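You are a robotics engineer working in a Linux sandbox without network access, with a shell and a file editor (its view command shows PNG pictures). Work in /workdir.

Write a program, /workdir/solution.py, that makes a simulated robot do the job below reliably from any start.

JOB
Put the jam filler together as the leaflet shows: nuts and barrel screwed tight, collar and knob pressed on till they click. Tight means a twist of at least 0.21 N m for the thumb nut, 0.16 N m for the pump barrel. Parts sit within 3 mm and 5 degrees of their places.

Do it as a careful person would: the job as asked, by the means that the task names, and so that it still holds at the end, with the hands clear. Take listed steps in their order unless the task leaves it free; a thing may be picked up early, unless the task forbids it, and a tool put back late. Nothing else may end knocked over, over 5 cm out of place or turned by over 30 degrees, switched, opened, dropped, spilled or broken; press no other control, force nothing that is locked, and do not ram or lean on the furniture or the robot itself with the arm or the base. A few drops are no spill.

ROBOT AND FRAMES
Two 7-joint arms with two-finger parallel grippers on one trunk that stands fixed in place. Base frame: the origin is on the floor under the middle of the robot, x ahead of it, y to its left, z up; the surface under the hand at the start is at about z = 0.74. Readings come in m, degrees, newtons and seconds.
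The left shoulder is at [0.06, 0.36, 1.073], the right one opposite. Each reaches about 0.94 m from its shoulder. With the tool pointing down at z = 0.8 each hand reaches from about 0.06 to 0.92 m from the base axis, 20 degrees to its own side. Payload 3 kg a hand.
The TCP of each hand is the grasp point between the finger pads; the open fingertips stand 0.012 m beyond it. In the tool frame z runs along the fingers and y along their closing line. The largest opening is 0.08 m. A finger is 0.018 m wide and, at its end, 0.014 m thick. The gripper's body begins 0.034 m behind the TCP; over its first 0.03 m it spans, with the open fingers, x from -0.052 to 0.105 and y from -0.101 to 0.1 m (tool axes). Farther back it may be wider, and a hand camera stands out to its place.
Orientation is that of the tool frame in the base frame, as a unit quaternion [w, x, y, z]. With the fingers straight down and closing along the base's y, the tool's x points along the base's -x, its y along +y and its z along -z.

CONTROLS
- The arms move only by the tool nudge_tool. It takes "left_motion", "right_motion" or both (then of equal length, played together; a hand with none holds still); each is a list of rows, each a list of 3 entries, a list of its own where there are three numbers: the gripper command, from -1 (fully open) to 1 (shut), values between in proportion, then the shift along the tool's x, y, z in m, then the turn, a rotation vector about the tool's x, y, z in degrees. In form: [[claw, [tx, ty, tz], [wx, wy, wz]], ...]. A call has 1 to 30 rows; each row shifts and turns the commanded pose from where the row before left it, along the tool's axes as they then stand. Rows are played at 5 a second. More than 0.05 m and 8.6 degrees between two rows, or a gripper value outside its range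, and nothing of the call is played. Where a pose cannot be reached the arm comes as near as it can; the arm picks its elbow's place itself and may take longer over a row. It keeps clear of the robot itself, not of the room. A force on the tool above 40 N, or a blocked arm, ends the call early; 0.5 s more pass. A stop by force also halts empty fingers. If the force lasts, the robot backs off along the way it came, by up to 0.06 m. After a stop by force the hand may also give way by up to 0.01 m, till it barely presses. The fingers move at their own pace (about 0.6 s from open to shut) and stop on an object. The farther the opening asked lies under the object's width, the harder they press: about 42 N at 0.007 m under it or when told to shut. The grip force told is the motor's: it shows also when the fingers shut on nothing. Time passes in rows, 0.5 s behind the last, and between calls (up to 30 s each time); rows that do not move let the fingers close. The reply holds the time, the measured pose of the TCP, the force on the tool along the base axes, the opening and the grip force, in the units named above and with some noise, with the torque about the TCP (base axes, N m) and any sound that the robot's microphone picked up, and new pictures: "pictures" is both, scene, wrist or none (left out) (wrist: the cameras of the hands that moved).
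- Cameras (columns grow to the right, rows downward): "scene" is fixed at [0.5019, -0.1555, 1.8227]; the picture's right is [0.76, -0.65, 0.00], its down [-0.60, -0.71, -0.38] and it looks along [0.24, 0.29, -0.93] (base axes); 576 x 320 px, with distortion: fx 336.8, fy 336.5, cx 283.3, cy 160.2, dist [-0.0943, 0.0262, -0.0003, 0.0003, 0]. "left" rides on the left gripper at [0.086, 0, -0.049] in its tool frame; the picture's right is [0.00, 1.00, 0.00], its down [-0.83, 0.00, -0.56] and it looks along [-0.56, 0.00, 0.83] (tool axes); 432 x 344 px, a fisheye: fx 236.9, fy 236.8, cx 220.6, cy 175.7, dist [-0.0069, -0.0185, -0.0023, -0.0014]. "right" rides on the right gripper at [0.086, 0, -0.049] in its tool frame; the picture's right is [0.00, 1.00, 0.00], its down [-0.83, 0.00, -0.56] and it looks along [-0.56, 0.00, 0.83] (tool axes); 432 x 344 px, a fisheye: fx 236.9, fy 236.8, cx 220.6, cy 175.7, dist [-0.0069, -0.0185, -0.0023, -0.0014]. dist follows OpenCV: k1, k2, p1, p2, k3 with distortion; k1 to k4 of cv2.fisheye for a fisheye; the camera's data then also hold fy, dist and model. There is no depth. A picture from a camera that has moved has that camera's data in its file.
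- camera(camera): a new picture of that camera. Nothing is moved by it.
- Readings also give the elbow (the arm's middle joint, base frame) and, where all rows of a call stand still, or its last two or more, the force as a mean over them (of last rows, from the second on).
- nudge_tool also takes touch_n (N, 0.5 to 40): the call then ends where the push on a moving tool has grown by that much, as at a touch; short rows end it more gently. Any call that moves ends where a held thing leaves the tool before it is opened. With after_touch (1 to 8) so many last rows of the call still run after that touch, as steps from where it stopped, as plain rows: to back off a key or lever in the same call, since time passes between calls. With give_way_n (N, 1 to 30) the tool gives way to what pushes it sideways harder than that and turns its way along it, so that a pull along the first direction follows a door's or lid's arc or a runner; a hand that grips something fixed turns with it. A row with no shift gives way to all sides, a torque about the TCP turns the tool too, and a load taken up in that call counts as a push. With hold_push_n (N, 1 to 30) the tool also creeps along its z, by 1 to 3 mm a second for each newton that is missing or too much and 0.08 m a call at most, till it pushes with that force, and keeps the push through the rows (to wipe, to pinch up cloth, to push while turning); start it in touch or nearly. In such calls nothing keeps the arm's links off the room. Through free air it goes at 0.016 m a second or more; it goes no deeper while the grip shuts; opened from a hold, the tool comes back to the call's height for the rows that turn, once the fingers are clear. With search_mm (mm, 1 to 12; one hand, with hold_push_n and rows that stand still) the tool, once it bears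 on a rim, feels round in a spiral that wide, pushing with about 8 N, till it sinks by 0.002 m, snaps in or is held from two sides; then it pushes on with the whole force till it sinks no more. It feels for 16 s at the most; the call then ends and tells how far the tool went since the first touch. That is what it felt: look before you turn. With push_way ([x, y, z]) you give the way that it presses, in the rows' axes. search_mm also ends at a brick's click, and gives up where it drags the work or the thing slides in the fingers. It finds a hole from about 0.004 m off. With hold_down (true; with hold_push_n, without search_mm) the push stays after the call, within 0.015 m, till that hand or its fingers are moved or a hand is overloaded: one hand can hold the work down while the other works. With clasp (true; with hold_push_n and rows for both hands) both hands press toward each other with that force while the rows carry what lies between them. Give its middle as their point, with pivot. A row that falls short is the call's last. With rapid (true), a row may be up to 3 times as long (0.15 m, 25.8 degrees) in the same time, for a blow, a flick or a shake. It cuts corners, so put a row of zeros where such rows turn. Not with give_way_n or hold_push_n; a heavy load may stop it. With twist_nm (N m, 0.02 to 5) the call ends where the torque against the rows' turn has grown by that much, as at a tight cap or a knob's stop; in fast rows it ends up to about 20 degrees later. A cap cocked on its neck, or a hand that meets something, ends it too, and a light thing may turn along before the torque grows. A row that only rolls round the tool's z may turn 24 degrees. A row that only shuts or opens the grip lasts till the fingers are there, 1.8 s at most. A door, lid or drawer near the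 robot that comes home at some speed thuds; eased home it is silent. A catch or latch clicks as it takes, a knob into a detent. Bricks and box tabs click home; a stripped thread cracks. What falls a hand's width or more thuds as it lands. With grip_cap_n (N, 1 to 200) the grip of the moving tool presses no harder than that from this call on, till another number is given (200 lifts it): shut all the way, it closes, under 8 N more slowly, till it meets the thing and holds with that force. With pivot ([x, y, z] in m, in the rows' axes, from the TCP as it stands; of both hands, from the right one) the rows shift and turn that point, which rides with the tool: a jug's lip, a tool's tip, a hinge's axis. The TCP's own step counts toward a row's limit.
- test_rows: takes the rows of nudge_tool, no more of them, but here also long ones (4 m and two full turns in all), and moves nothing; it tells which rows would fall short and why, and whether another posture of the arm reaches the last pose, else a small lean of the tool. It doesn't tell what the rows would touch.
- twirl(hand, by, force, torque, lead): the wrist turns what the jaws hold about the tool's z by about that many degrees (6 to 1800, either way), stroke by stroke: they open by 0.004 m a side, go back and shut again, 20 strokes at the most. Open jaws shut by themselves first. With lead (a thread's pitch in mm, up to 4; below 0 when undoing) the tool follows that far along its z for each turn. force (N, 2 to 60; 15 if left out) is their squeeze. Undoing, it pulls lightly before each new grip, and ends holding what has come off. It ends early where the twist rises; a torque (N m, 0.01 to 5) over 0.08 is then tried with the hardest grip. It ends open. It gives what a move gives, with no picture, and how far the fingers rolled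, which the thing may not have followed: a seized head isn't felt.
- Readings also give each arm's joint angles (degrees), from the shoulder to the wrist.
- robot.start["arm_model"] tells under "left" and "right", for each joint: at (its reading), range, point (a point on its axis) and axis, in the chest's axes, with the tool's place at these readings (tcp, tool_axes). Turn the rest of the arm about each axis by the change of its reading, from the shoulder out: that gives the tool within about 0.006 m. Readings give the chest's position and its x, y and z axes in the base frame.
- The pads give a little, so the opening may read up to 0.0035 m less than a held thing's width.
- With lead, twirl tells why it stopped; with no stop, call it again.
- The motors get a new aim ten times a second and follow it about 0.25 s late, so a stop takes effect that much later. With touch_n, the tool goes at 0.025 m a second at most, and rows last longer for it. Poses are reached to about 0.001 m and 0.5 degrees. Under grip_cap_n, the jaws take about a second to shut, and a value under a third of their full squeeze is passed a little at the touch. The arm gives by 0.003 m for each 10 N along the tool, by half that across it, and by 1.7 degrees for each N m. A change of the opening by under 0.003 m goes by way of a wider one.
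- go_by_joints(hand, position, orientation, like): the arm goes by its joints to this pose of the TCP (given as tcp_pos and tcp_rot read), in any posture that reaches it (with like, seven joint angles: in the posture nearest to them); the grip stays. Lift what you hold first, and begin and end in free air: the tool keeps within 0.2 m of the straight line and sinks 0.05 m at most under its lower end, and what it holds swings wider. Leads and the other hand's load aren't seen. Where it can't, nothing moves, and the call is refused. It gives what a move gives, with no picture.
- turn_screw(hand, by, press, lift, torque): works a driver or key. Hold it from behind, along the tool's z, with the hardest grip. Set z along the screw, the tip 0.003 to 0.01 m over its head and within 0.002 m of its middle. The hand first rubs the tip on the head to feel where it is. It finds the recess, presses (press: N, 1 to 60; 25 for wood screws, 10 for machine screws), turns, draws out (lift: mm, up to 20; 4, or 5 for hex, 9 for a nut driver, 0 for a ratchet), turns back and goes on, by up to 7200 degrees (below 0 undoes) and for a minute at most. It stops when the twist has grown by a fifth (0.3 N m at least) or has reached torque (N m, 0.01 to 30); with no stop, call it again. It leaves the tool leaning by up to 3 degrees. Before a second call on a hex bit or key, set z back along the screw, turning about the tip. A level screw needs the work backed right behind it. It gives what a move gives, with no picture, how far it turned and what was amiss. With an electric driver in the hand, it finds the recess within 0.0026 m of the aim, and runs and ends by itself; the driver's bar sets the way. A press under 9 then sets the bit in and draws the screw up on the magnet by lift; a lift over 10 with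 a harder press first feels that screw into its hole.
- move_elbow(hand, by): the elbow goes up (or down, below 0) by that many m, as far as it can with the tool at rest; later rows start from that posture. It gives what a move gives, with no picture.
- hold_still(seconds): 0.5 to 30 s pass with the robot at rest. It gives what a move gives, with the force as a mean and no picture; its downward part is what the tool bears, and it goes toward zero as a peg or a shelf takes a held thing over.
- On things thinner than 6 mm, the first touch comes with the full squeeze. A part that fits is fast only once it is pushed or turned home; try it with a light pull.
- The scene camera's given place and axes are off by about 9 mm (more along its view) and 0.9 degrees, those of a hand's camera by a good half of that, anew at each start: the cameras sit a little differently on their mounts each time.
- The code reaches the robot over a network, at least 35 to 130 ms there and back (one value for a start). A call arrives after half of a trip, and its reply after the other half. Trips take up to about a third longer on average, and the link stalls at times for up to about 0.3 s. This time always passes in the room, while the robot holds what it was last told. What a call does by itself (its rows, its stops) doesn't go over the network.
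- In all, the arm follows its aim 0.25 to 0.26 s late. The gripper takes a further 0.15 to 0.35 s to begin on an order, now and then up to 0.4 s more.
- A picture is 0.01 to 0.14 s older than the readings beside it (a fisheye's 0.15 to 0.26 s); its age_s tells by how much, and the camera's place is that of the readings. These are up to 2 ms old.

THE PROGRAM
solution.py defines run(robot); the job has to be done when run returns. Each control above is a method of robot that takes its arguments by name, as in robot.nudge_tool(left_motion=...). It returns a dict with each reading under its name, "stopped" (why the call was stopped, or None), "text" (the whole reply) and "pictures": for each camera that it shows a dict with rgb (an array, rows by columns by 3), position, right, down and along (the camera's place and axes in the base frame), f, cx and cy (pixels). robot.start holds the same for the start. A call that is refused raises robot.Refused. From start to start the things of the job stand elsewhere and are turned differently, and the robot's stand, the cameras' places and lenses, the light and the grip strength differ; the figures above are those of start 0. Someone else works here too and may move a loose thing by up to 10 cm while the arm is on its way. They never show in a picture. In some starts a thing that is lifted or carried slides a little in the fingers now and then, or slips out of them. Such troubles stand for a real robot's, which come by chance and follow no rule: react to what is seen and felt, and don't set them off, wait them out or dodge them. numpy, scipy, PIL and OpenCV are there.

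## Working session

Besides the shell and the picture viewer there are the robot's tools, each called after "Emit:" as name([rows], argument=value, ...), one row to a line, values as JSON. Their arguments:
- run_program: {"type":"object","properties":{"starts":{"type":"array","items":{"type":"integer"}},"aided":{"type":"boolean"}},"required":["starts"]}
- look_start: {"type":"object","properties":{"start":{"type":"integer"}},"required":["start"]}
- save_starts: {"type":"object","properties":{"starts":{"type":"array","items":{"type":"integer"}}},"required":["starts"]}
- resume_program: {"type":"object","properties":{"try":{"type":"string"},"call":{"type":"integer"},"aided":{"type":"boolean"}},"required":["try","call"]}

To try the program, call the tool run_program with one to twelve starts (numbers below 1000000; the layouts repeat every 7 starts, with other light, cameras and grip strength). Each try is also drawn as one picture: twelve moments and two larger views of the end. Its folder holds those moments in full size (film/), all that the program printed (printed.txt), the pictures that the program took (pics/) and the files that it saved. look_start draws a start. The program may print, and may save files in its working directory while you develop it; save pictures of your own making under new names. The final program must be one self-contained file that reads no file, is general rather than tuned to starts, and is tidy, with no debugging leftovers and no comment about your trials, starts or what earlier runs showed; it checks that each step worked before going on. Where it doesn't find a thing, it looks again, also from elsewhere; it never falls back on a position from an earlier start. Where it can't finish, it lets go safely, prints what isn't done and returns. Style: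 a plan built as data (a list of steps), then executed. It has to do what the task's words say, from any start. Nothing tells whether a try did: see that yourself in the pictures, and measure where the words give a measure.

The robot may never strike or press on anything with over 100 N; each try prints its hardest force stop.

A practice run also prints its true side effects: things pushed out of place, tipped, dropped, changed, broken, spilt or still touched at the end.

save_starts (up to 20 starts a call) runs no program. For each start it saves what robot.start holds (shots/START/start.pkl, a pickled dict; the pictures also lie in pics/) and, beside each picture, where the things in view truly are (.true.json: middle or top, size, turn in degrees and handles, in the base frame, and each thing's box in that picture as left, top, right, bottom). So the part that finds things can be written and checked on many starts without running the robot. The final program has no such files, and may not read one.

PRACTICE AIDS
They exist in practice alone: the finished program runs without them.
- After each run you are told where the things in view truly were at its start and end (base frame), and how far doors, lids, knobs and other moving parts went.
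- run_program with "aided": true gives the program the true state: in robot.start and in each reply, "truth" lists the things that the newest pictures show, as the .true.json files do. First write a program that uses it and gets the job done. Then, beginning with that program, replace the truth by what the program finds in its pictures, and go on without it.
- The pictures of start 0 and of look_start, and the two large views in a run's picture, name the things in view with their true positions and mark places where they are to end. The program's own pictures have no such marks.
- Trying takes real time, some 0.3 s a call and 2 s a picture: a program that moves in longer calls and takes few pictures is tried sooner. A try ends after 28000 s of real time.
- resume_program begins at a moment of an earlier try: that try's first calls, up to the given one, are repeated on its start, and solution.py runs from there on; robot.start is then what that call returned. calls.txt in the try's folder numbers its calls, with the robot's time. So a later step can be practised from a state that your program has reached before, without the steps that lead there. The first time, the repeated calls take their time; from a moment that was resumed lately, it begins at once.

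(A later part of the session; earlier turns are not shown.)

```bash
cd /workdir && cat src/b_vision.py
```

```text
# ---------------------------------------------------------------- pictures

def balance(first, second):
    return (first - second) / (first + second + 0.15)


def brightness(rgb):
    return np.log(rgb.mean(-1) + 0.05)


TONES = {
    "red": lambda rgb: balance(rgb[..., 0], rgb[..., 1]) / 0.35,
    "green": lambda rgb: balance(rgb[..., 1], rgb[..., 0]) / 0.2,
    "blue": lambda rgb: balance(rgb[..., 2], rgb[..., 0]) / 0.25,
    "unblue": lambda rgb: balance(rgb[..., 0], rgb[..., 2]) / 0.25,
    "yellow": lambda rgb: balance(rgb[..., 1], rgb[..., 2]) / 0.3,
    "dark": lambda rgb: -brightness(rgb) / 0.45,
    "dim": lambda rgb: -brightness(rgb) / 0.25,
}
PLAIN = {"steel": 0.35, "faint": 0.2}


def contrast(tone, inside, outside):
    """How well two colours fit the inside and the outside of an outline, from -1 to 1."""
    if tone in PLAIN:
        change = np.linalg.norm(np.log(inside + 0.05) - np.log(outside + 0.05), axis=-1) / PLAIN[tone]
    else:
        change = TONES[tone](inside) - TONES[tone](outside)
    return np.clip(change, -1, 1)


class Picture:
    """A fisheye picture of a hand camera, with its colours scaled so that the counter is white."""

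    def __init__(self, data, arm, hands):
        self.arm, self.hands = arm, hands
        self.told = frame(data["position"], Rotation.from_matrix(
            np.array([data["right"], data["down"], data["along"]], float).T).as_matrix())
        self.focal = np.array([data["f"], data["fy"]], float)
        self.centre = np.array([data["cx"], data["cy"]], float)
        self.dist = np.asarray(data["dist"], float)
        rgb = np.asarray(data["rgb"], np.float32)
        self.size = np.array(rgb.shape[1::-1])
        sample = rgb[::4, ::4].reshape(-1, 3) + 1
        sample = sample[sample.min(1) > 0.62 * sample.max(1)]
        white = np.median(sample[sample.sum(1) >= np.median(sample.sum(1))], axis=0)
        self.rgb = cv2.GaussianBlur(rgb / white.astype(np.float32), (0, 0), 0.6)

    @property
    def eye(self):
        return self.told @ self.arm.mount

    def carried(self, move):
        """The picture as if the hand, with all that it holds, had been moved."""
        other = copy.copy(self)
        other.told, other.hands = move @ self.told, [(shape, move @ pose) for shape, pose in self.hands]
        return other

    def stretch(self, angle):
        square = angle * angle
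        k = self.dist
        return 1 + square * (k[0] + square * (k[1] + square * (k[2] + square * k[3])))

    def project(self, points):
        local = apply(inverse(self.eye), points)
        aside = np.hypot(local[..., 0], local[..., 1]) + 1e-12
        angle = np.minimum(np.arctan2(aside, local[..., 2]), 1.4)
        return local[..., :2] * (angle * self.stretch(angle) / aside)[..., None] * self.focal + self.centre

    def rays(self, pixels):
        flat = (np.asarray(pixels, float) - self.centre) / self.focal
        bent = np.linalg.norm(flat, axis=-1, keepdims=True) + 1e-12
        angle = bent
        for _ in range(6):
            angle = np.minimum(bent / self.stretch(angle), 1.4)
        return np.concatenate([flat / bent * np.sin(angle), np.cos(angle)], -1) @ self.eye[:3, :3].T

    def on_level(self, pixels, height):
        """Where the pixels' rays meet a level plane."""
        rays, origin = self.rays(pixels), self.eye[:3, 3]
        return origin + rays * ((height - origin[2]) / np.minimum(rays[..., 2:], -1e-3))

    def shows(self, pixels, margin=5):
        inside = np.all((pixels > margin) & (pixels < self.size - 1 - margin), axis=-1)
        return inside & (np.linalg.norm((pixels - self.centre) / self.focal, axis=-1) < 0.98)

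    def colours(self, pixels, smooth=cv2.INTER_LINEAR):
        pixels = pixels.astype(np.float32)
        return np.maximum(cv2.remap(self.rgb, pixels[..., 0], pixels[..., 1], smooth,
                                    borderMode=cv2.BORDER_REPLICATE), 0)

    def pixel_size(self, point):
        return length(point - self.eye[:3, 3]) / self.focal[0]

    def blobs(self, tone):
        """The pixels of each patch of this tone."""
        if tone == "dark":
            level = brightness(self.rgb)
            around = cv2.morphologyEx(level, cv2.MORPH_CLOSE, np.ones((71, 71), np.uint8))
            mask = (level < around - 0.65) & (self.rgb.min(-1) > 0.5 * self.rgb.max(-1) - 0.03)
        else:
            mask = TONES[tone](self.rgb) > 0.7
            if tone in ("green", "blue"):
                mask &= self.rgb.argmax(-1) == (1 if tone == "green" else 2)
            if tone == "yellow":
                mask &= self.rgb[..., 0] > 0.9 * self.rgb[..., 1]
        count, labels, stats, _ = cv2.connectedComponentsWithStats(mask.astype(np.uint8))
        return [np.argwhere(labels == k)[:, ::-1] for k in range(1, count) if stats[k, cv2.CC_STAT_AREA] >= 25]


# ---------------------------------------------------------------- outlines

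def rim_of(piece, pose, picture, spacing):
    """Points along a piece's outline as the picture sees it, and the way along it at each."""
    points = apply(pose, piece.points)
    eye = picture.eye
    sight = points - eye[:3, 3]
    ahead = unit(sight.mean(0))
    depth = sight @ ahead
    if depth.min() < 0.005:
        return np.zeros((0, 3)), np.zeros((0, 3))
    right = unit(np.cross(eye[:3, 1], ahead))
    flat = np.c_[sight @ right, sight @ np.cross(ahead, right)] / depth[:, None] * picture.focal
    loop = cv2.convexHull(flat.astype(np.float32), returnPoints=False).ravel()
    loop = np.append(loop, loop[0])
    run = np.r_[0, np.cumsum(np.linalg.norm(np.diff(flat[loop], axis=0), axis=1))]
    marks = np.linspace(0, run[-1], int(np.clip(run[-1] / spacing, 8, 500 / spacing)), endpoint=False)
    marks += marks[1] / 2
    leg = np.clip(np.searchsorted(run, marks) - 1, 0, len(loop) - 2)
    start, way = points[loop[leg]], points[loop[leg + 1]] - points[loop[leg]]
    share = (marks - run[leg]) / np.maximum(run[leg + 1] - run[leg], 1e-9)
    return start + way * share[:, None], unit(way)


def outline(shape, pose, picture, others=(), spacing=2.5):
    """The visible outline of a shape: for each piece its tone, points, pixels and outward normals."""
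    origin = picture.eye[:3, 3]
    centre = apply(pose, shape.middle) - origin
    screens = [(piece, pose, True) for piece in shape.solids]
    for other, where in list(others) + picture.hands:
        for piece in other.solids:
            to_piece = apply(where, piece.middle) - origin
            along = np.clip(to_piece @ unit(centre), 0, length(centre))
            if length(to_piece - along * unit(centre)) < piece.radius + shape.radius:
                screens.append((piece, where, False))
    parts = []
    for piece in shape.pieces:
        if piece.tone is None:
            continue
        points, ways = rim_of(piece, pose, picture, spacing)
        pixels = picture.project(points)
        along = unit(picture.project(points + ways * 1e-4) - pixels)
        normals = np.c_[along[:, 1], -along[:, 0]]
        seen = picture.shows(pixels)
        if not seen.any():
            continue
        distance = np.linalg.norm(points - origin, axis=1)
        probes = [origin + picture.rays(pixels + normals * out) * distance[:, None] for out in (-1, 2.5)]
        for screen, where, own in screens:
            if screen is piece:
                continue
            back = inverse(where)
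            merges = own and piece.hull is not None and screen.tone == piece.tone
            for probe in probes:
                enter, leave = screen.crossing(apply(back, origin), apply(back, probe))
                seen &= ~((enter < leave) & (merges | (enter < 1 - (4 if own else 2) * MM / distance)))
        if seen.any():
            parts.append((piece.tone, points[seen], pixels[seen], normals[seen]))
    return parts


def extent(shape, pose, picture, others=()):
    """About how many pixels of a shape's outline are in sight."""
    return 6 * sum(len(points) for _, points, _, _ in outline(shape, pose, picture, others, 6))


def match_edges(parts, picture, reach):
    """Looks across an outline for the picture's edges: points, normals, misfit in pixels, trust."""
    steps = np.arange(-reach - 2, reach + 2.01, 0.5)
    found = []
    for tone, points, pixels, normals in parts:
        profile = picture.colours(pixels[:, None] + steps[None, :, None] * normals[:, None], cv2.INTER_CUBIC)
        slope = np.linalg.norm(profile[:, 2:] - profile[:, :-2], axis=-1)
        before, here, after = slope[:, 2:-4], slope[:, 3:-3], slope[:, 4:-2]
        trust = contrast(tone, profile[:, :-8], profile[:, 8:]) * ((here >= before) & (here >= after))
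        trust *= np.minimum(1, here / (0.4 * here.max(1, keepdims=True) + 1e-6))
        best = (trust * (1 - 0.35 * np.abs(steps[4:-4]) / reach)).argmax(1)
        pick = np.arange(len(best)), best
        bend = np.minimum(before[pick] - 2 * here[pick] + after[pick], -1e-6)
        misfit = steps[4:-4][best] + np.clip(0.25 * (before[pick] - after[pick]) / bend, -0.5, 0.5)
        found.append((points, normals, misfit, np.maximum(trust[pick], 0)))
    if not found:
        return np.zeros((0, 3)), np.zeros((0, 2)), np.zeros(0), np.zeros(0)
    return tuple(np.concatenate(column) for column in zip(*found))


def sensitivity(picture, points, normals, about):
    """How far the points move along their normals, in pixels, per mm and degree in a frame."""
    pixels = picture.project(points)
    slope = np.stack([((picture.project(points + 1e-5 * axis) - pixels) * normals).sum(1) / 1e-5
                      for axis in np.eye(3)], axis=1)
    torque = np.cross(points - about[:3, 3], slope)
    return np.hstack([slope @ about[:3, :3] * MM, np.radians(torque @ about[:3, :3])])


def robust_step(slopes, misfit, trust, freedom, so_far, reach):
    """The change that best explains the misfit; freedom is how far each unknown may stray."""
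    free = freedom > 0
    slopes, prior = slopes[:, free], (1.0 / freedom[free]) ** 2
    step = np.zeros(free.sum())
    for scale in np.geomspace(reach, max(0.45, reach / 6), 8):
        weight = trust / (1 + ((misfit - slopes @ step) / scale) ** 2)
        normal = slopes.T @ (slopes * weight[:, None]) + np.diag(prior)
        step = np.linalg.solve(normal, slopes.T @ (weight * misfit) - prior * so_far[free])
    change = np.zeros(len(freedom))
    change[free] = step
    return change


def nudge(change):
    return frame(change[:3] * MM, turn(change[3:]))


def agreement(misfit, trust):
    """The share of an outline that lies on edges of the right kind."""
    if len(misfit) < 12:
        return 0.0
    return float(np.mean(np.minimum(1, 2 * trust) * (np.abs(misfit) < 1.3)))


def fit(shape, pose, pictures, freedom, about=None, others=(), reaches=(5, 3, 2)):
    """Moves a shape onto the pictures' edges, within its freedom (mm, degrees) in a frame."""
    about = frame(pose[:3, 3]) if about is None else about
    freedom, so_far, start = np.array(freedom, float), np.zeros(6), pose
    for reach in reaches:
        slopes, misfits, trusts = [], [], []
        for picture in pictures:
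            points, normals, misfit, trust = match_edges(outline(shape, pose, picture, others), picture, reach)
            slopes.append(sensitivity(picture, points, normals, about @ frame(so_far[:3] * MM)))
            misfits.append(misfit)
            trusts.append(trust)
        slopes, misfit, trust = np.vstack(slopes), np.concatenate(misfits), np.concatenate(trusts)
        change = robust_step(slopes, misfit, trust, freedom, so_far, reach)
        so_far += change
        pose = about @ nudge(so_far) @ inverse(about) @ start
    return pose, agreement(misfit - slopes @ change, trust)


def likeness(shape, pose, picture, shifts, others=(), spacing=6.0, blur=2.0):
    """For each shift of a shape, how strongly the picture shows its outline there."""
    total, count = np.zeros(len(shifts)), 0
    for tone, points, _, normals in outline(shape, pose, picture, others, spacing):
        pixels = picture.project(points[None] + shifts[:, None])
        across = contrast(tone, *[picture.colours(pixels + side * blur * normals) for side in SIDES])
        total += (across * picture.shows(pixels)).sum(1)
        count += len(points)
    return total / max(count, 10)


def scan(shape, pose, pictures, shifts, others=(), spacing=6.0):
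    """The best of these shifts of a shape, and its likeness there."""
    scores = np.mean([likeness(shape, pose, picture, shifts, others, spacing) for picture in pictures], axis=0)
    sizes = np.linalg.norm(shifts, axis=1)
    best = int((scores - 0.04 * sizes / sizes.max()).argmax())
    return shifted(pose, shifts[best]), float(scores[best])


def level_shifts(span, step):
    marks = np.arange(-np.ceil(span / step), np.ceil(span / step) + 1) * step
    return np.array(list(product(marks, marks, [0])))


def slide(shape, pose, picture, span, others=(), spacing=6.0):
    """The best place for a shape within a level span, and its likeness there."""
    shifts = level_shifts(span, 2 * picture.pixel_size(apply(pose, shape.middle)))
    return scan(shape, pose, [picture], shifts, others, spacing)


def calibrate(arm, thing, pictures, others):
    """Finds how a hand's camera really sits, from several views of one thing at rest."""
    freedom = np.array([8, 8, 8, 1, 1, 1, 30, 30, 0, 0, 0, 10], float)
    so_far = np.r_[arm.mount[:3, 3] / MM, turn_of(arm.mount), np.zeros(6)]
    for round_, reach in enumerate((3, 8, 5, 3, 2, 2)):
        slopes, misfits, trusts = [], [], []
        for picture in pictures:
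            pose = thing.pose
            if round_ == 0:
                pose, _ = slide(thing.shape, pose, picture, 0.03, others)
                pose, _ = fit(thing.shape, pose, [picture], (20, 20, 20, 0, 0, 5), None, others, (8, 5, 3))
            points, normals, misfit, trust = match_edges(outline(thing.shape, pose, picture, others), picture, reach)
            believed = apply(thing.pose @ inverse(pose), points)
            misfits.append(misfit + ((picture.project(points) - picture.project(believed)) * normals).sum(1))
            slopes.append(np.hstack([-sensitivity(picture, believed, normals, picture.eye),
                                     sensitivity(picture, believed, normals, frame(thing.place))]))
            trusts.append(trust)
        slopes, misfit, trust = np.vstack(slopes), np.concatenate(misfits), np.concatenate(trusts)
        change = robust_step(slopes, misfit, trust, freedom, so_far, 20 if round_ == 0 else reach)
        so_far += change
        arm.mount = nudge(so_far[:6])
        thing.pose = shifted(spun(thing.pose, change[11]), change[6:9] * MM)
    return agreement(misfit - slopes @ change, trust)
```

```bash
cd /workdir && cat src/c_motion.py src/d_search.py
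```

```text
# ---------------------------------------------------------------- arms

def split(pose, near):
    """A tool's axes as a yaw (the one nearest to a given yaw) and a lean off the vertical."""
    lean = swing(-UP, pose[:3, 2])
    upright = turn(lean).T @ pose[:3, :3] @ FINGERS_DOWN
    return wrap(bearing(upright[:, 0]), near), lean


def apart(first, second):
    return length(first[:3, 3] - second[:3, 3])


class Arm:
    """One arm: its latest readings, its reach and the ways to move it."""

    LONGEST, WRIST_BEHIND, WRIST_ASIDE = 0.719, 0.207, 0.088
    CAMERA_PLACE, CAMERA_SIGHT = np.array([0.086, 0, -0.049]), unit(np.array([-0.56, 0, 0.83]))

    def __init__(self, robot, side):
        self.robot, self.side = robot, side
        self.outward = 1 if side == "left" else -1
        self.shoulder = np.add(robot.start["chest position"], robot.start["arm_model"][side]["point"][0])
        self.rest = frame(self.shoulder + (0.33, 0.1 * self.outward, -0.03), FINGERS_DOWN)
        self.mount = np.eye(4)
        self.load = None
        self.claw = -1.0
        self.heard = []
        self.read(robot.start)

    def read(self, reply):
        w, x, y, z = reply[f"{self.side}_tcp_rot"]
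        self.pose = frame(reply[f"{self.side}_tcp_pos"], Rotation.from_quat([x, y, z, w]).as_matrix())
        roll = self.outward * reply[f"{self.side}_joint angles"][-1]
        self.yaw = split(self.pose, self.facing(self.pose[:3, 3]) + roll)[0]
        self.force = np.array(reply[f"{self.side}_force"], float)
        self.moment = np.array(reply[f"{self.side}_moment"], float)
        self.opening = reply[f"{self.side}_grip_width"]
        self.stopped = reply["stopped"]
        self.heard += re.findall(r"\w+", " ".join(re.findall(r"heard: (.*)", reply["text"])))

    @property
    def fingers(self):
        return fingers(round(max(self.opening, 0) / MM))

    @property
    def holding(self):
        return self.load is not None and self.opening > MM

    def facing(self, point):
        return bearing(point - self.shoulder)

    def yaw_for(self, pose):
        """A pose's yaw as the wrist would have to wind to it."""
        return split(pose, self.facing(pose[:3, 3]) - 45 * self.outward)[0]

    def winding(self, pose):
        return self.outward * (self.yaw_for(pose) - self.facing(pose[:3, 3]))

    def slack(self, pose):
        """How much of the arm's length is to spare at a pose."""
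        along = pose[:3, 2]
        wrist = pose[:3, 3] - self.WRIST_BEHIND * along - self.shoulder
        depth = wrist @ along
        return self.LONGEST - float(np.hypot(length(wrist - depth * along) - self.WRIST_ASIDE, depth))

    def within_reach(self, pose, spare=2 * MM):
        """The pose, drawn towards the shoulder if it is too far out."""
        for _ in range(4):
            pose = shifted(pose, heading(self.facing(pose[:3, 3])) * min(0.0, self.slack(pose) - spare))
        return pose

    def overhead(self, target, height, winding=0.0):
        """A pose whose camera is straight above a point and has it well inside the picture."""
        axes = tool_axes(self.facing(target) + self.outward * winding, 12)
        return self.within_reach(frame(target + height * UP - axes @ self.CAMERA_PLACE, axes), 5 * MM)

    def vantage(self, target, distance, winding=0.0, lean=0.0):
        """A pose whose camera looks at a point, with the fingers raised outwards by lean."""
        facing = self.facing(target)
        axes = turn(-lean * heading(facing + 90)) @ tool_axes(facing + self.outward * winding)
        place = target - axes @ (distance * self.CAMERA_SIGHT + self.CAMERA_PLACE)
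        return self.within_reach(frame(place, axes), 0.01)

    def line(self, start, end, step=0.04):
        """Poses from start to end that are at most one row apart."""
        yaw, lean = split(start, self.yaw)
        to_yaw, to_lean = split(end, yaw)
        if abs(to_yaw - yaw) > 15:
            to_yaw = self.yaw_for(end)
        count = int(max(apart(start, end) / step, (abs(to_yaw - yaw) + length(to_lean - lean)) / 8)) + 1
        return [frame(start[:3, 3] + share * (end - start)[:3, 3],
                      turn(lean + share * (to_lean - lean)) @ tool_axes(yaw + share * (to_yaw - yaw)))
                for share in np.arange(1, count + 1) / count]

    def call(self, control, **arguments):
        self.read(getattr(self.robot, control)(**arguments))

    def play(self, poses, **options):
        """Takes the tool through these poses; it ends early where a call is stopped."""
        steps = [inverse(before) @ after for before, after in zip([self.pose] + poses, poses)]
        rows = [[self.claw, step[:3, 3].tolist(), turn_of(step).tolist()] for step in steps]
        for first in range(0, len(rows), 30):
            self.call("nudge_tool", **{f"{self.side}_motion": rows[first:first + 30]}, **options)
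            if self.stopped:
                break

    def follow(self, poses, **options):
        """Plays poses through free air and checks that the tool arrived."""
        self.play(poses, **options)
        if not self.stopped and apart(self.pose, poses[-1]) > 0.005:
            nearest = int(np.argmin([apart(self.pose, pose) for pose in poses]))
            self.play(self.line(self.pose, poses[nearest], 0.01) + poses[nearest + 1:], **options)
        if self.stopped or apart(self.pose, poses[-1]) > 0.012:
            raise Setback(f"the {self.side} hand did not arrive ({self.stopped or 'out of reach'})")

    def move(self, pose, step=0.04, **options):
        self.follow(self.line(self.pose, pose, step), **options)

    def settle(self, pose, tolerance=0.5 * MM, tries=5):
        """Corrects what the joints' friction leaves of a move."""
        for attempt in range(tries):
            error = inverse(self.pose) @ pose
            shift, lean = error[:3, 3], turn_of(error)
            if length(shift) < tolerance and length(lean) < 0.7:
                break
            share = 0.7 if attempt else 1.0
            self.move(self.pose @ frame(share * shift, turn(share * lean * min(1, length(lean)))), 0.01)

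    def feel(self, pose, force, step=1.5 * MM):
        """Moves slowly towards a pose and tells whether a touch ended the move."""
        self.play(self.line(self.pose, pose, step), touch_n=force)
        return bool(self.stopped)

    def roll(self, angle, rows, **options):
        """Turns the tool about its own axis, clockwise as seen from the wrist."""
        motion = [[self.claw, [0, 0, 0], [0, 0, angle / rows]]] * rows
        self.call("nudge_tool", **{f"{self.side}_motion": motion}, **options)

    def push(self, way, force, rows=5, **options):
        """Presses along a direction with a steady force."""
        self.roll(0, rows, hold_push_n=force, push_way=(way @ self.pose[:3, :3]).tolist(), **options)

    def grip(self, opening):
        """Sets the fingers; at 0 they shut with all their force."""
        self.claw = float(np.clip(1 - opening / 0.04, -1, 1))
        self.play([self.pose])

    def pause(self, seconds=0.5):
        self.call("hold_still", seconds=seconds)

    def look(self):
        self.pause()
        data = self.robot.camera(camera=self.side)["pictures"][self.side]
        return Picture(data, self, [(self.fingers, self.pose), (PALM, self.pose)])


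# ---------------------------------------------------------------- finding things

@dataclass(frozen=True)
class Mark:
    """The coloured patch that gives a thing away: tone, middle and sides (mm), step in yaw."""
    tone: str
    point: tuple
    sides: tuple
    step: int = 360


MARKS = {
    "base": Mark("red", (0, -40, 12), (40, 150), 90),
    "board": Mark("yellow", (0, 0, 6), (190, 250), 90),
    "block": Mark("blue", (-36, 0, 32), (42, 42), 4),
    "lid": Mark("blue", (0, 0, 23), (23, 28)),
    "cage": Mark("blue", (0, 0, 18), (27, 40)),
    "collar": Mark("green", (0, 0, 9), (37, 40)),
    "knob": Mark("red", (0, 0, 23), (37, 40)),
    "nut": Mark("dark", (0, 0, 9), (28, 30)),
    "nozzle": Mark("red", (0, 0, 28), (18, 21), 10),
}
FORWARDS = turn([90, 0, 0]) @ turn([0, 0, 90])
RACK = {
    "left nozzle": frame(np.array([-85, -4, 22]) * MM, FORWARDS),
    "right nozzle": frame(np.array([-15, -4, 22]) * MM, FORWARDS),
    "barrel": frame(np.array([-25, 55, 6]) * MM),
    "piston": frame(np.array([-90, 55, 6]) * MM),
    "hopper": frame(np.array([70, 40, 6]) * MM),
    "ball": frame(np.array([75, -57, 10]) * MM),
}
LOOSE = ("base", "board", "block", "lid", "cage", "collar", "knob", "left nut", "right nut")
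RESTS = {
    "block": (0,), "nut": (0, 42, 90, 180), "nozzle": (94,), "barrel": (0, 90, 180), "piston": (0, 94),
    "collar": (0, 90, 180), "knob": (0, 60, 180), "cage": (0, 90, 180), "ball": (0,),
    "hopper": (0, 63, 90, 180), "lid": (0,),
}
RESTING, TUMBLED = (8, 8, 0, 0, 0, 5), (8, 8, 8, 8, 8, 8)
SEEN = 0.55
COUNTER_DEPTH = 0.45


class Scene:
    """All that is known about the counter and the things on it."""

    def __init__(self):
        self.things = {name: Thing(name, name.split()[-1]) for name in LOOSE + tuple(RACK)}
        self.front = None

    def __getitem__(self, name):
        return self.things[name]

    def known(self, *without):
        return [thing for thing in self.things.values() if thing.known and thing not in without]

    def small(self):
        """The things that stand loose and may be put aside."""
        return [thing for thing in self.known() if thing.name in LOOSE[3:] + ("hopper",) and thing.carrier is None]

    def cloud(self, *without):
        return np.vstack([np.zeros((0, 3))] + [apply(thing.pose, thing.shape.skin) for thing in self.known(*without)])

    def screens(self, *without):
        return [(other.shape, other.pose) for other in self.known(*without)]

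    def touched(self):
        for thing in self.things.values():
            thing.views = []

    def confirm(self, thing, picture, span=0.01):
        """Measures a resting thing anew; false if the picture shows that it is not about where it was."""
        thing, block = thing.root, self["block"]
        shape, others = thing.shape, self.screens(thing)
        if block.fitted and block.root is thing:
            shape, others = shape.joined(block.shape, block.offset), self.screens(thing, block)
        if extent(shape, thing.pose, picture, others) < 1.5 * shape.radius / picture.pixel_size(thing.middle):
            trace("   hidden", thing.name, picture.number)  #DEV
            return True
        pose, quality = fit(shape, thing.pose, [picture], RESTING, None, others)
        if quality < 0.85:
            nearby = slide(shape, thing.pose, picture, span, others)[0]
            second = fit(shape, nearby, [picture], RESTING, None, others)
            pose, quality = second if second[1] > quality + 0.05 else (pose, quality)
        log("confirm", thing, pose, quality, picture)  #DEV
        if quality < min(SEEN, 0.8 * thing.merit):
            return False
        thing.views = (thing.views[-1:] if apart(pose, thing.pose) < 2.5 * MM else []) + [picture]
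        if len(thing.views) > 1:
            pose = fit(shape, pose, thing.views, RESTING, None, others, (3, 2))[0]
        thing.pose = pose
        return True

    def refresh(self, pictures):
        """Measures anew the loose things that these pictures show well; one that has gone is lost."""
        for thing in self.known():
            near = [picture for picture in pictures if picture.shows(picture.project(thing.middle), 50)
                    and picture.pixel_size(thing.middle) < 1.4 * MM]
            if thing.carrier is None and near and not any(self.confirm(thing, picture, 0.02) for picture in near):
                thing.lose()

    def sound(self, part, home, expected, travel, picture):
        """Measures a part that should be on its way into a seat: its pose and how well that fits."""
        others, play = self.screens(part), (0.1, 0.1, 3, 0.5, 0.5, 0)
        start = home @ frame(expected * MM * UP)
        pose, quality = fit(part.shape, start, [picture], play, start, others)
        shifts = np.outer(np.arange(-6, 6.1, 0.5) * MM, home[:3, 2])
        for short in np.arange(0, travel + 1, 12) * MM:
            start = scan(part.shape, home @ frame(short * UP), [picture], shifts, others, 4)[0]
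            trial = fit(part.shape, start, [picture], play, start, others)
            pose, quality = trial if trial[1] > quality + 0.1 else (pose, quality)
        log("sound", part, pose, quality, picture)  #DEV
        return pose, quality

    def proposals(self, thing, picture):
        """Poses at which the picture might show the thing, from the patches of its colour."""
        mark, others = MARKS[thing.kind], self.screens(thing)
        point = np.array(mark.point) * MM
        if thing.lost:
            last = rested(thing.shape, ground(apply(thing.last_pose, thing.shape.middle)), bearing(thing.last_pose[:3, 0]))
            yield slide(thing.shape, last, picture, 0.1, others, 12)[0]
        for pixels in picture.blobs(mark.tone):
            patch = picture.on_level(pixels, TABLE + point[2])
            centre, sides, angle = cv2.minAreaRect((patch[:, :2] / MM).astype(np.float32))
            ratio = np.sort(sides) / mark.sides
            centre = np.r_[np.array(centre) * MM, TABLE + point[2]]
            if ratio.min() < 0.55 or ratio[0] > 1.6 or ratio[1] > 2.4 or picture.pixel_size(centre) > 2.5 * MM:
                continue
            poses = [frame(centre, turn(UP * (angle + yaw))) @ frame(-point) for yaw in range(0, 360, mark.step)]
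            span = max(0.006, 0.08 * mark.sides[1] * MM)
            if len(poses) > 4:
                poses = sorted(poses, key=lambda pose: -slide(thing.shape, pose, picture, 3 * MM, (), 12)[1])[:3]
            yield max((slide(thing.shape, pose, picture, span, others) for pose in poses), key=lambda x: x[1])[0]

    def vacant(self, thing, pose):
        """Whether a thing could be at a pose without lying inside another."""
        skin = apply(pose, thing.shape.skin)
        depths = [clearance(other.shape, other.pose, skin) for other in self.known(thing)]
        return min(depths + [clearance(thing.shape, pose, self.cloud(thing))]) > -4 * MM

    def find(self, thing, pictures):
        """Looks for a thing all over these pictures and tells whether it is there."""
        others = self.screens(thing)
        found = []
        for picture in pictures:
            for pose in self.proposals(thing, picture):
                pose, quality = fit(thing.shape, pose, [picture], RESTING, None, others)
                fresh = all(apart(pose, earlier) > 3 * MM for _, earlier in found)
                if fresh and quality > 0.4 and self.vacant(thing, pose):
                    pose, quality = fit(thing.shape, pose, pictures, RESTING, None, others)
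                    found.append((quality, pose))
                    log("found", thing, pose, quality, picture)  #DEV
        quality, pose = max(found, key=lambda x: x[0], default=(0, None))
        if quality >= SEEN:
            thing.pose, thing.views, thing.merit = pose, [], 1.0
        return quality >= SEEN

    def guesses(self, thing, picture, around, span):
        """Poses for a thing that may have tumbled, likeliest first, from a sweep round a place."""
        shape = thing.shape
        step = max(2.4 * MM, shape.radius / 15)
        cell = level_shifts(15 * step, step)
        attitudes = [(yaw, tilt) for tilt in RESTS[thing.kind] for yaw in np.linspace(
            0, 360, int(2.4 * shape.radius * np.sin(np.radians(tilt)) / step) + 1, endpoint=False)]
        taken = self.cloud(thing)
        taken = cKDTree(taken[taken[:, 2] > TABLE + 0.013, :2])
        found = []
        for spot in ground(around) + level_shifts(max(0.0, span - 15 * step), 30 * step):
            places = spot + cell
            shifts = cell[picture.shows(picture.project(places)) & (taken.query(places[:, :2])[0] > 2 * MM)
                          & (np.abs(places[:, 0] - self.front - COUNTER_DEPTH / 2) < COUNTER_DEPTH / 2)]
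            blur = max(2.0, 0.8 * step / picture.pixel_size(spot))
            for yaw, tilt in attitudes if len(shifts) else ():
                pose = rested(shape, spot, yaw, tilt)
                scores = likeness(shape, pose, picture, shifts, (), 4 * blur, blur)
                found.append((scores.max(), shifted(pose, shifts[scores.argmax()])))
        return [pose for _, pose in sorted(found, key=first, reverse=True)]

    def weigh(self, thing, pose, pictures):
        """Fits a thing freely; the merit is less where it is hidden, hangs in the air or lies in the counter."""
        shape, others = thing.shape, self.screens(thing)
        middle = frame(apply(pose, shape.middle))
        pose, quality = fit(shape, pose, pictures, TUMBLED, middle, others, (6, 4, 3, 2))
        lean = swing(pose[:3, 2], UP * np.sign(pose[2, 2]))
        if length(lean) < 14:
            level = spun(pose, 1, apply(pose, shape.middle), lean)
            level = fit(shape, level, pictures, (3, 3, 3, 0, 0, 3), middle, others, (3, 2))
            pose, quality = level if level[1] > quality - 0.04 else (pose, quality)
        shown, whole = (sum(extent(shape, pose, view, screens) for view in pictures) for screens in (others, ()))
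        gap = min(lowest(shape, pose) - TABLE, max(0.0, clearance(shape, pose, self.cloud(thing)) - MM))
        merit = quality - 0.3 * (1 - shown / max(whole, 1)) - 0.03 * max(0.0, abs(gap) / MM - 1)
        log("weigh", thing, pose, merit, pictures[-1])  #DEV
        return merit * self.vacant(thing, pose), pose

    def hunt(self, thing, pictures, around, span):
        """The merits and poses, best first, that a thing may have in several pictures of one place."""
        starts = []
        for picture in pictures[:2]:
            tried = []
            swept = thing.kind != "block"
            for pose in self.guesses(thing, picture, around, span) if swept else self.proposals(thing, picture):
                middle = apply(pose, thing.shape.middle)
                if len(tried) < 40 and sum(length(middle - other) < 0.02 for other in tried) < 1.2 / span:
                    tried.append(middle)
                    ray = picture.eye[:3, 3] - middle
                    starts.append(scan(thing.shape, pose, pictures, np.outer(np.arange(30) * MM, ray / ray[2])))
        starts = [pose for pose, _ in sorted(starts, key=lambda start: -start[1])[:24]]
        if thing.name in RACK and self["board"].known:
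            starts.append(self["board"].pose @ RACK[thing.name])
        return sorted((self.weigh(thing, pose, pictures) for pose in starts), key=first, reverse=True)

    def suspects(self, thing, pictures, around):
        """The few places round a point that are worth a closer look for a thing."""
        places = []
        for merit, pose in self.hunt(thing, pictures, around, 0.17):
            middle = apply(pose, thing.shape.middle)
            if merit > 0.42 and all(length(middle - other) > 0.03 for other in places):
                places.append(middle)
        return places[:3]

    def stock_board(self, pictures):
        """Takes the washed parts to be in their holders, with the board the way round that fits."""
        def evidence(pose):
            return sum(slide(self[name].shape, pose @ holder, picture, 0.005)[1]
                       for name, holder in RACK.items() for picture in pictures)

        board = self["board"]
        board.pose = max((board.pose, spun(board.pose, 180)), key=evidence)
        for name, holder in RACK.items():
            self[name].pose = board.pose @ holder

    def find_front(self, pictures):
        """Finds the counter's front edge: the first sharp line that runs all across."""
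        xs, ys = np.arange(0.35, 0.8, 0.002), np.arange(-0.3, 0.6, 0.01)
        points = np.stack(np.broadcast_arrays(xs[:, None], ys[None], TABLE), -1)
        steps = []
        for picture in pictures:
            pixels = picture.project(points)
            level, shown = np.log(picture.colours(pixels)[..., 2] + 0.05), picture.shows(pixels)
            steps.append(np.where(shown[6:] & shown[:-6], level[6:] - level[:-6], np.nan))
        steps = np.hstack(steps)
        counted = np.isfinite(steps).sum(1) >= 20
        self.front = float(xs[3:-3][counted][np.nanmedian(steps[counted], axis=1).argmax()])
```

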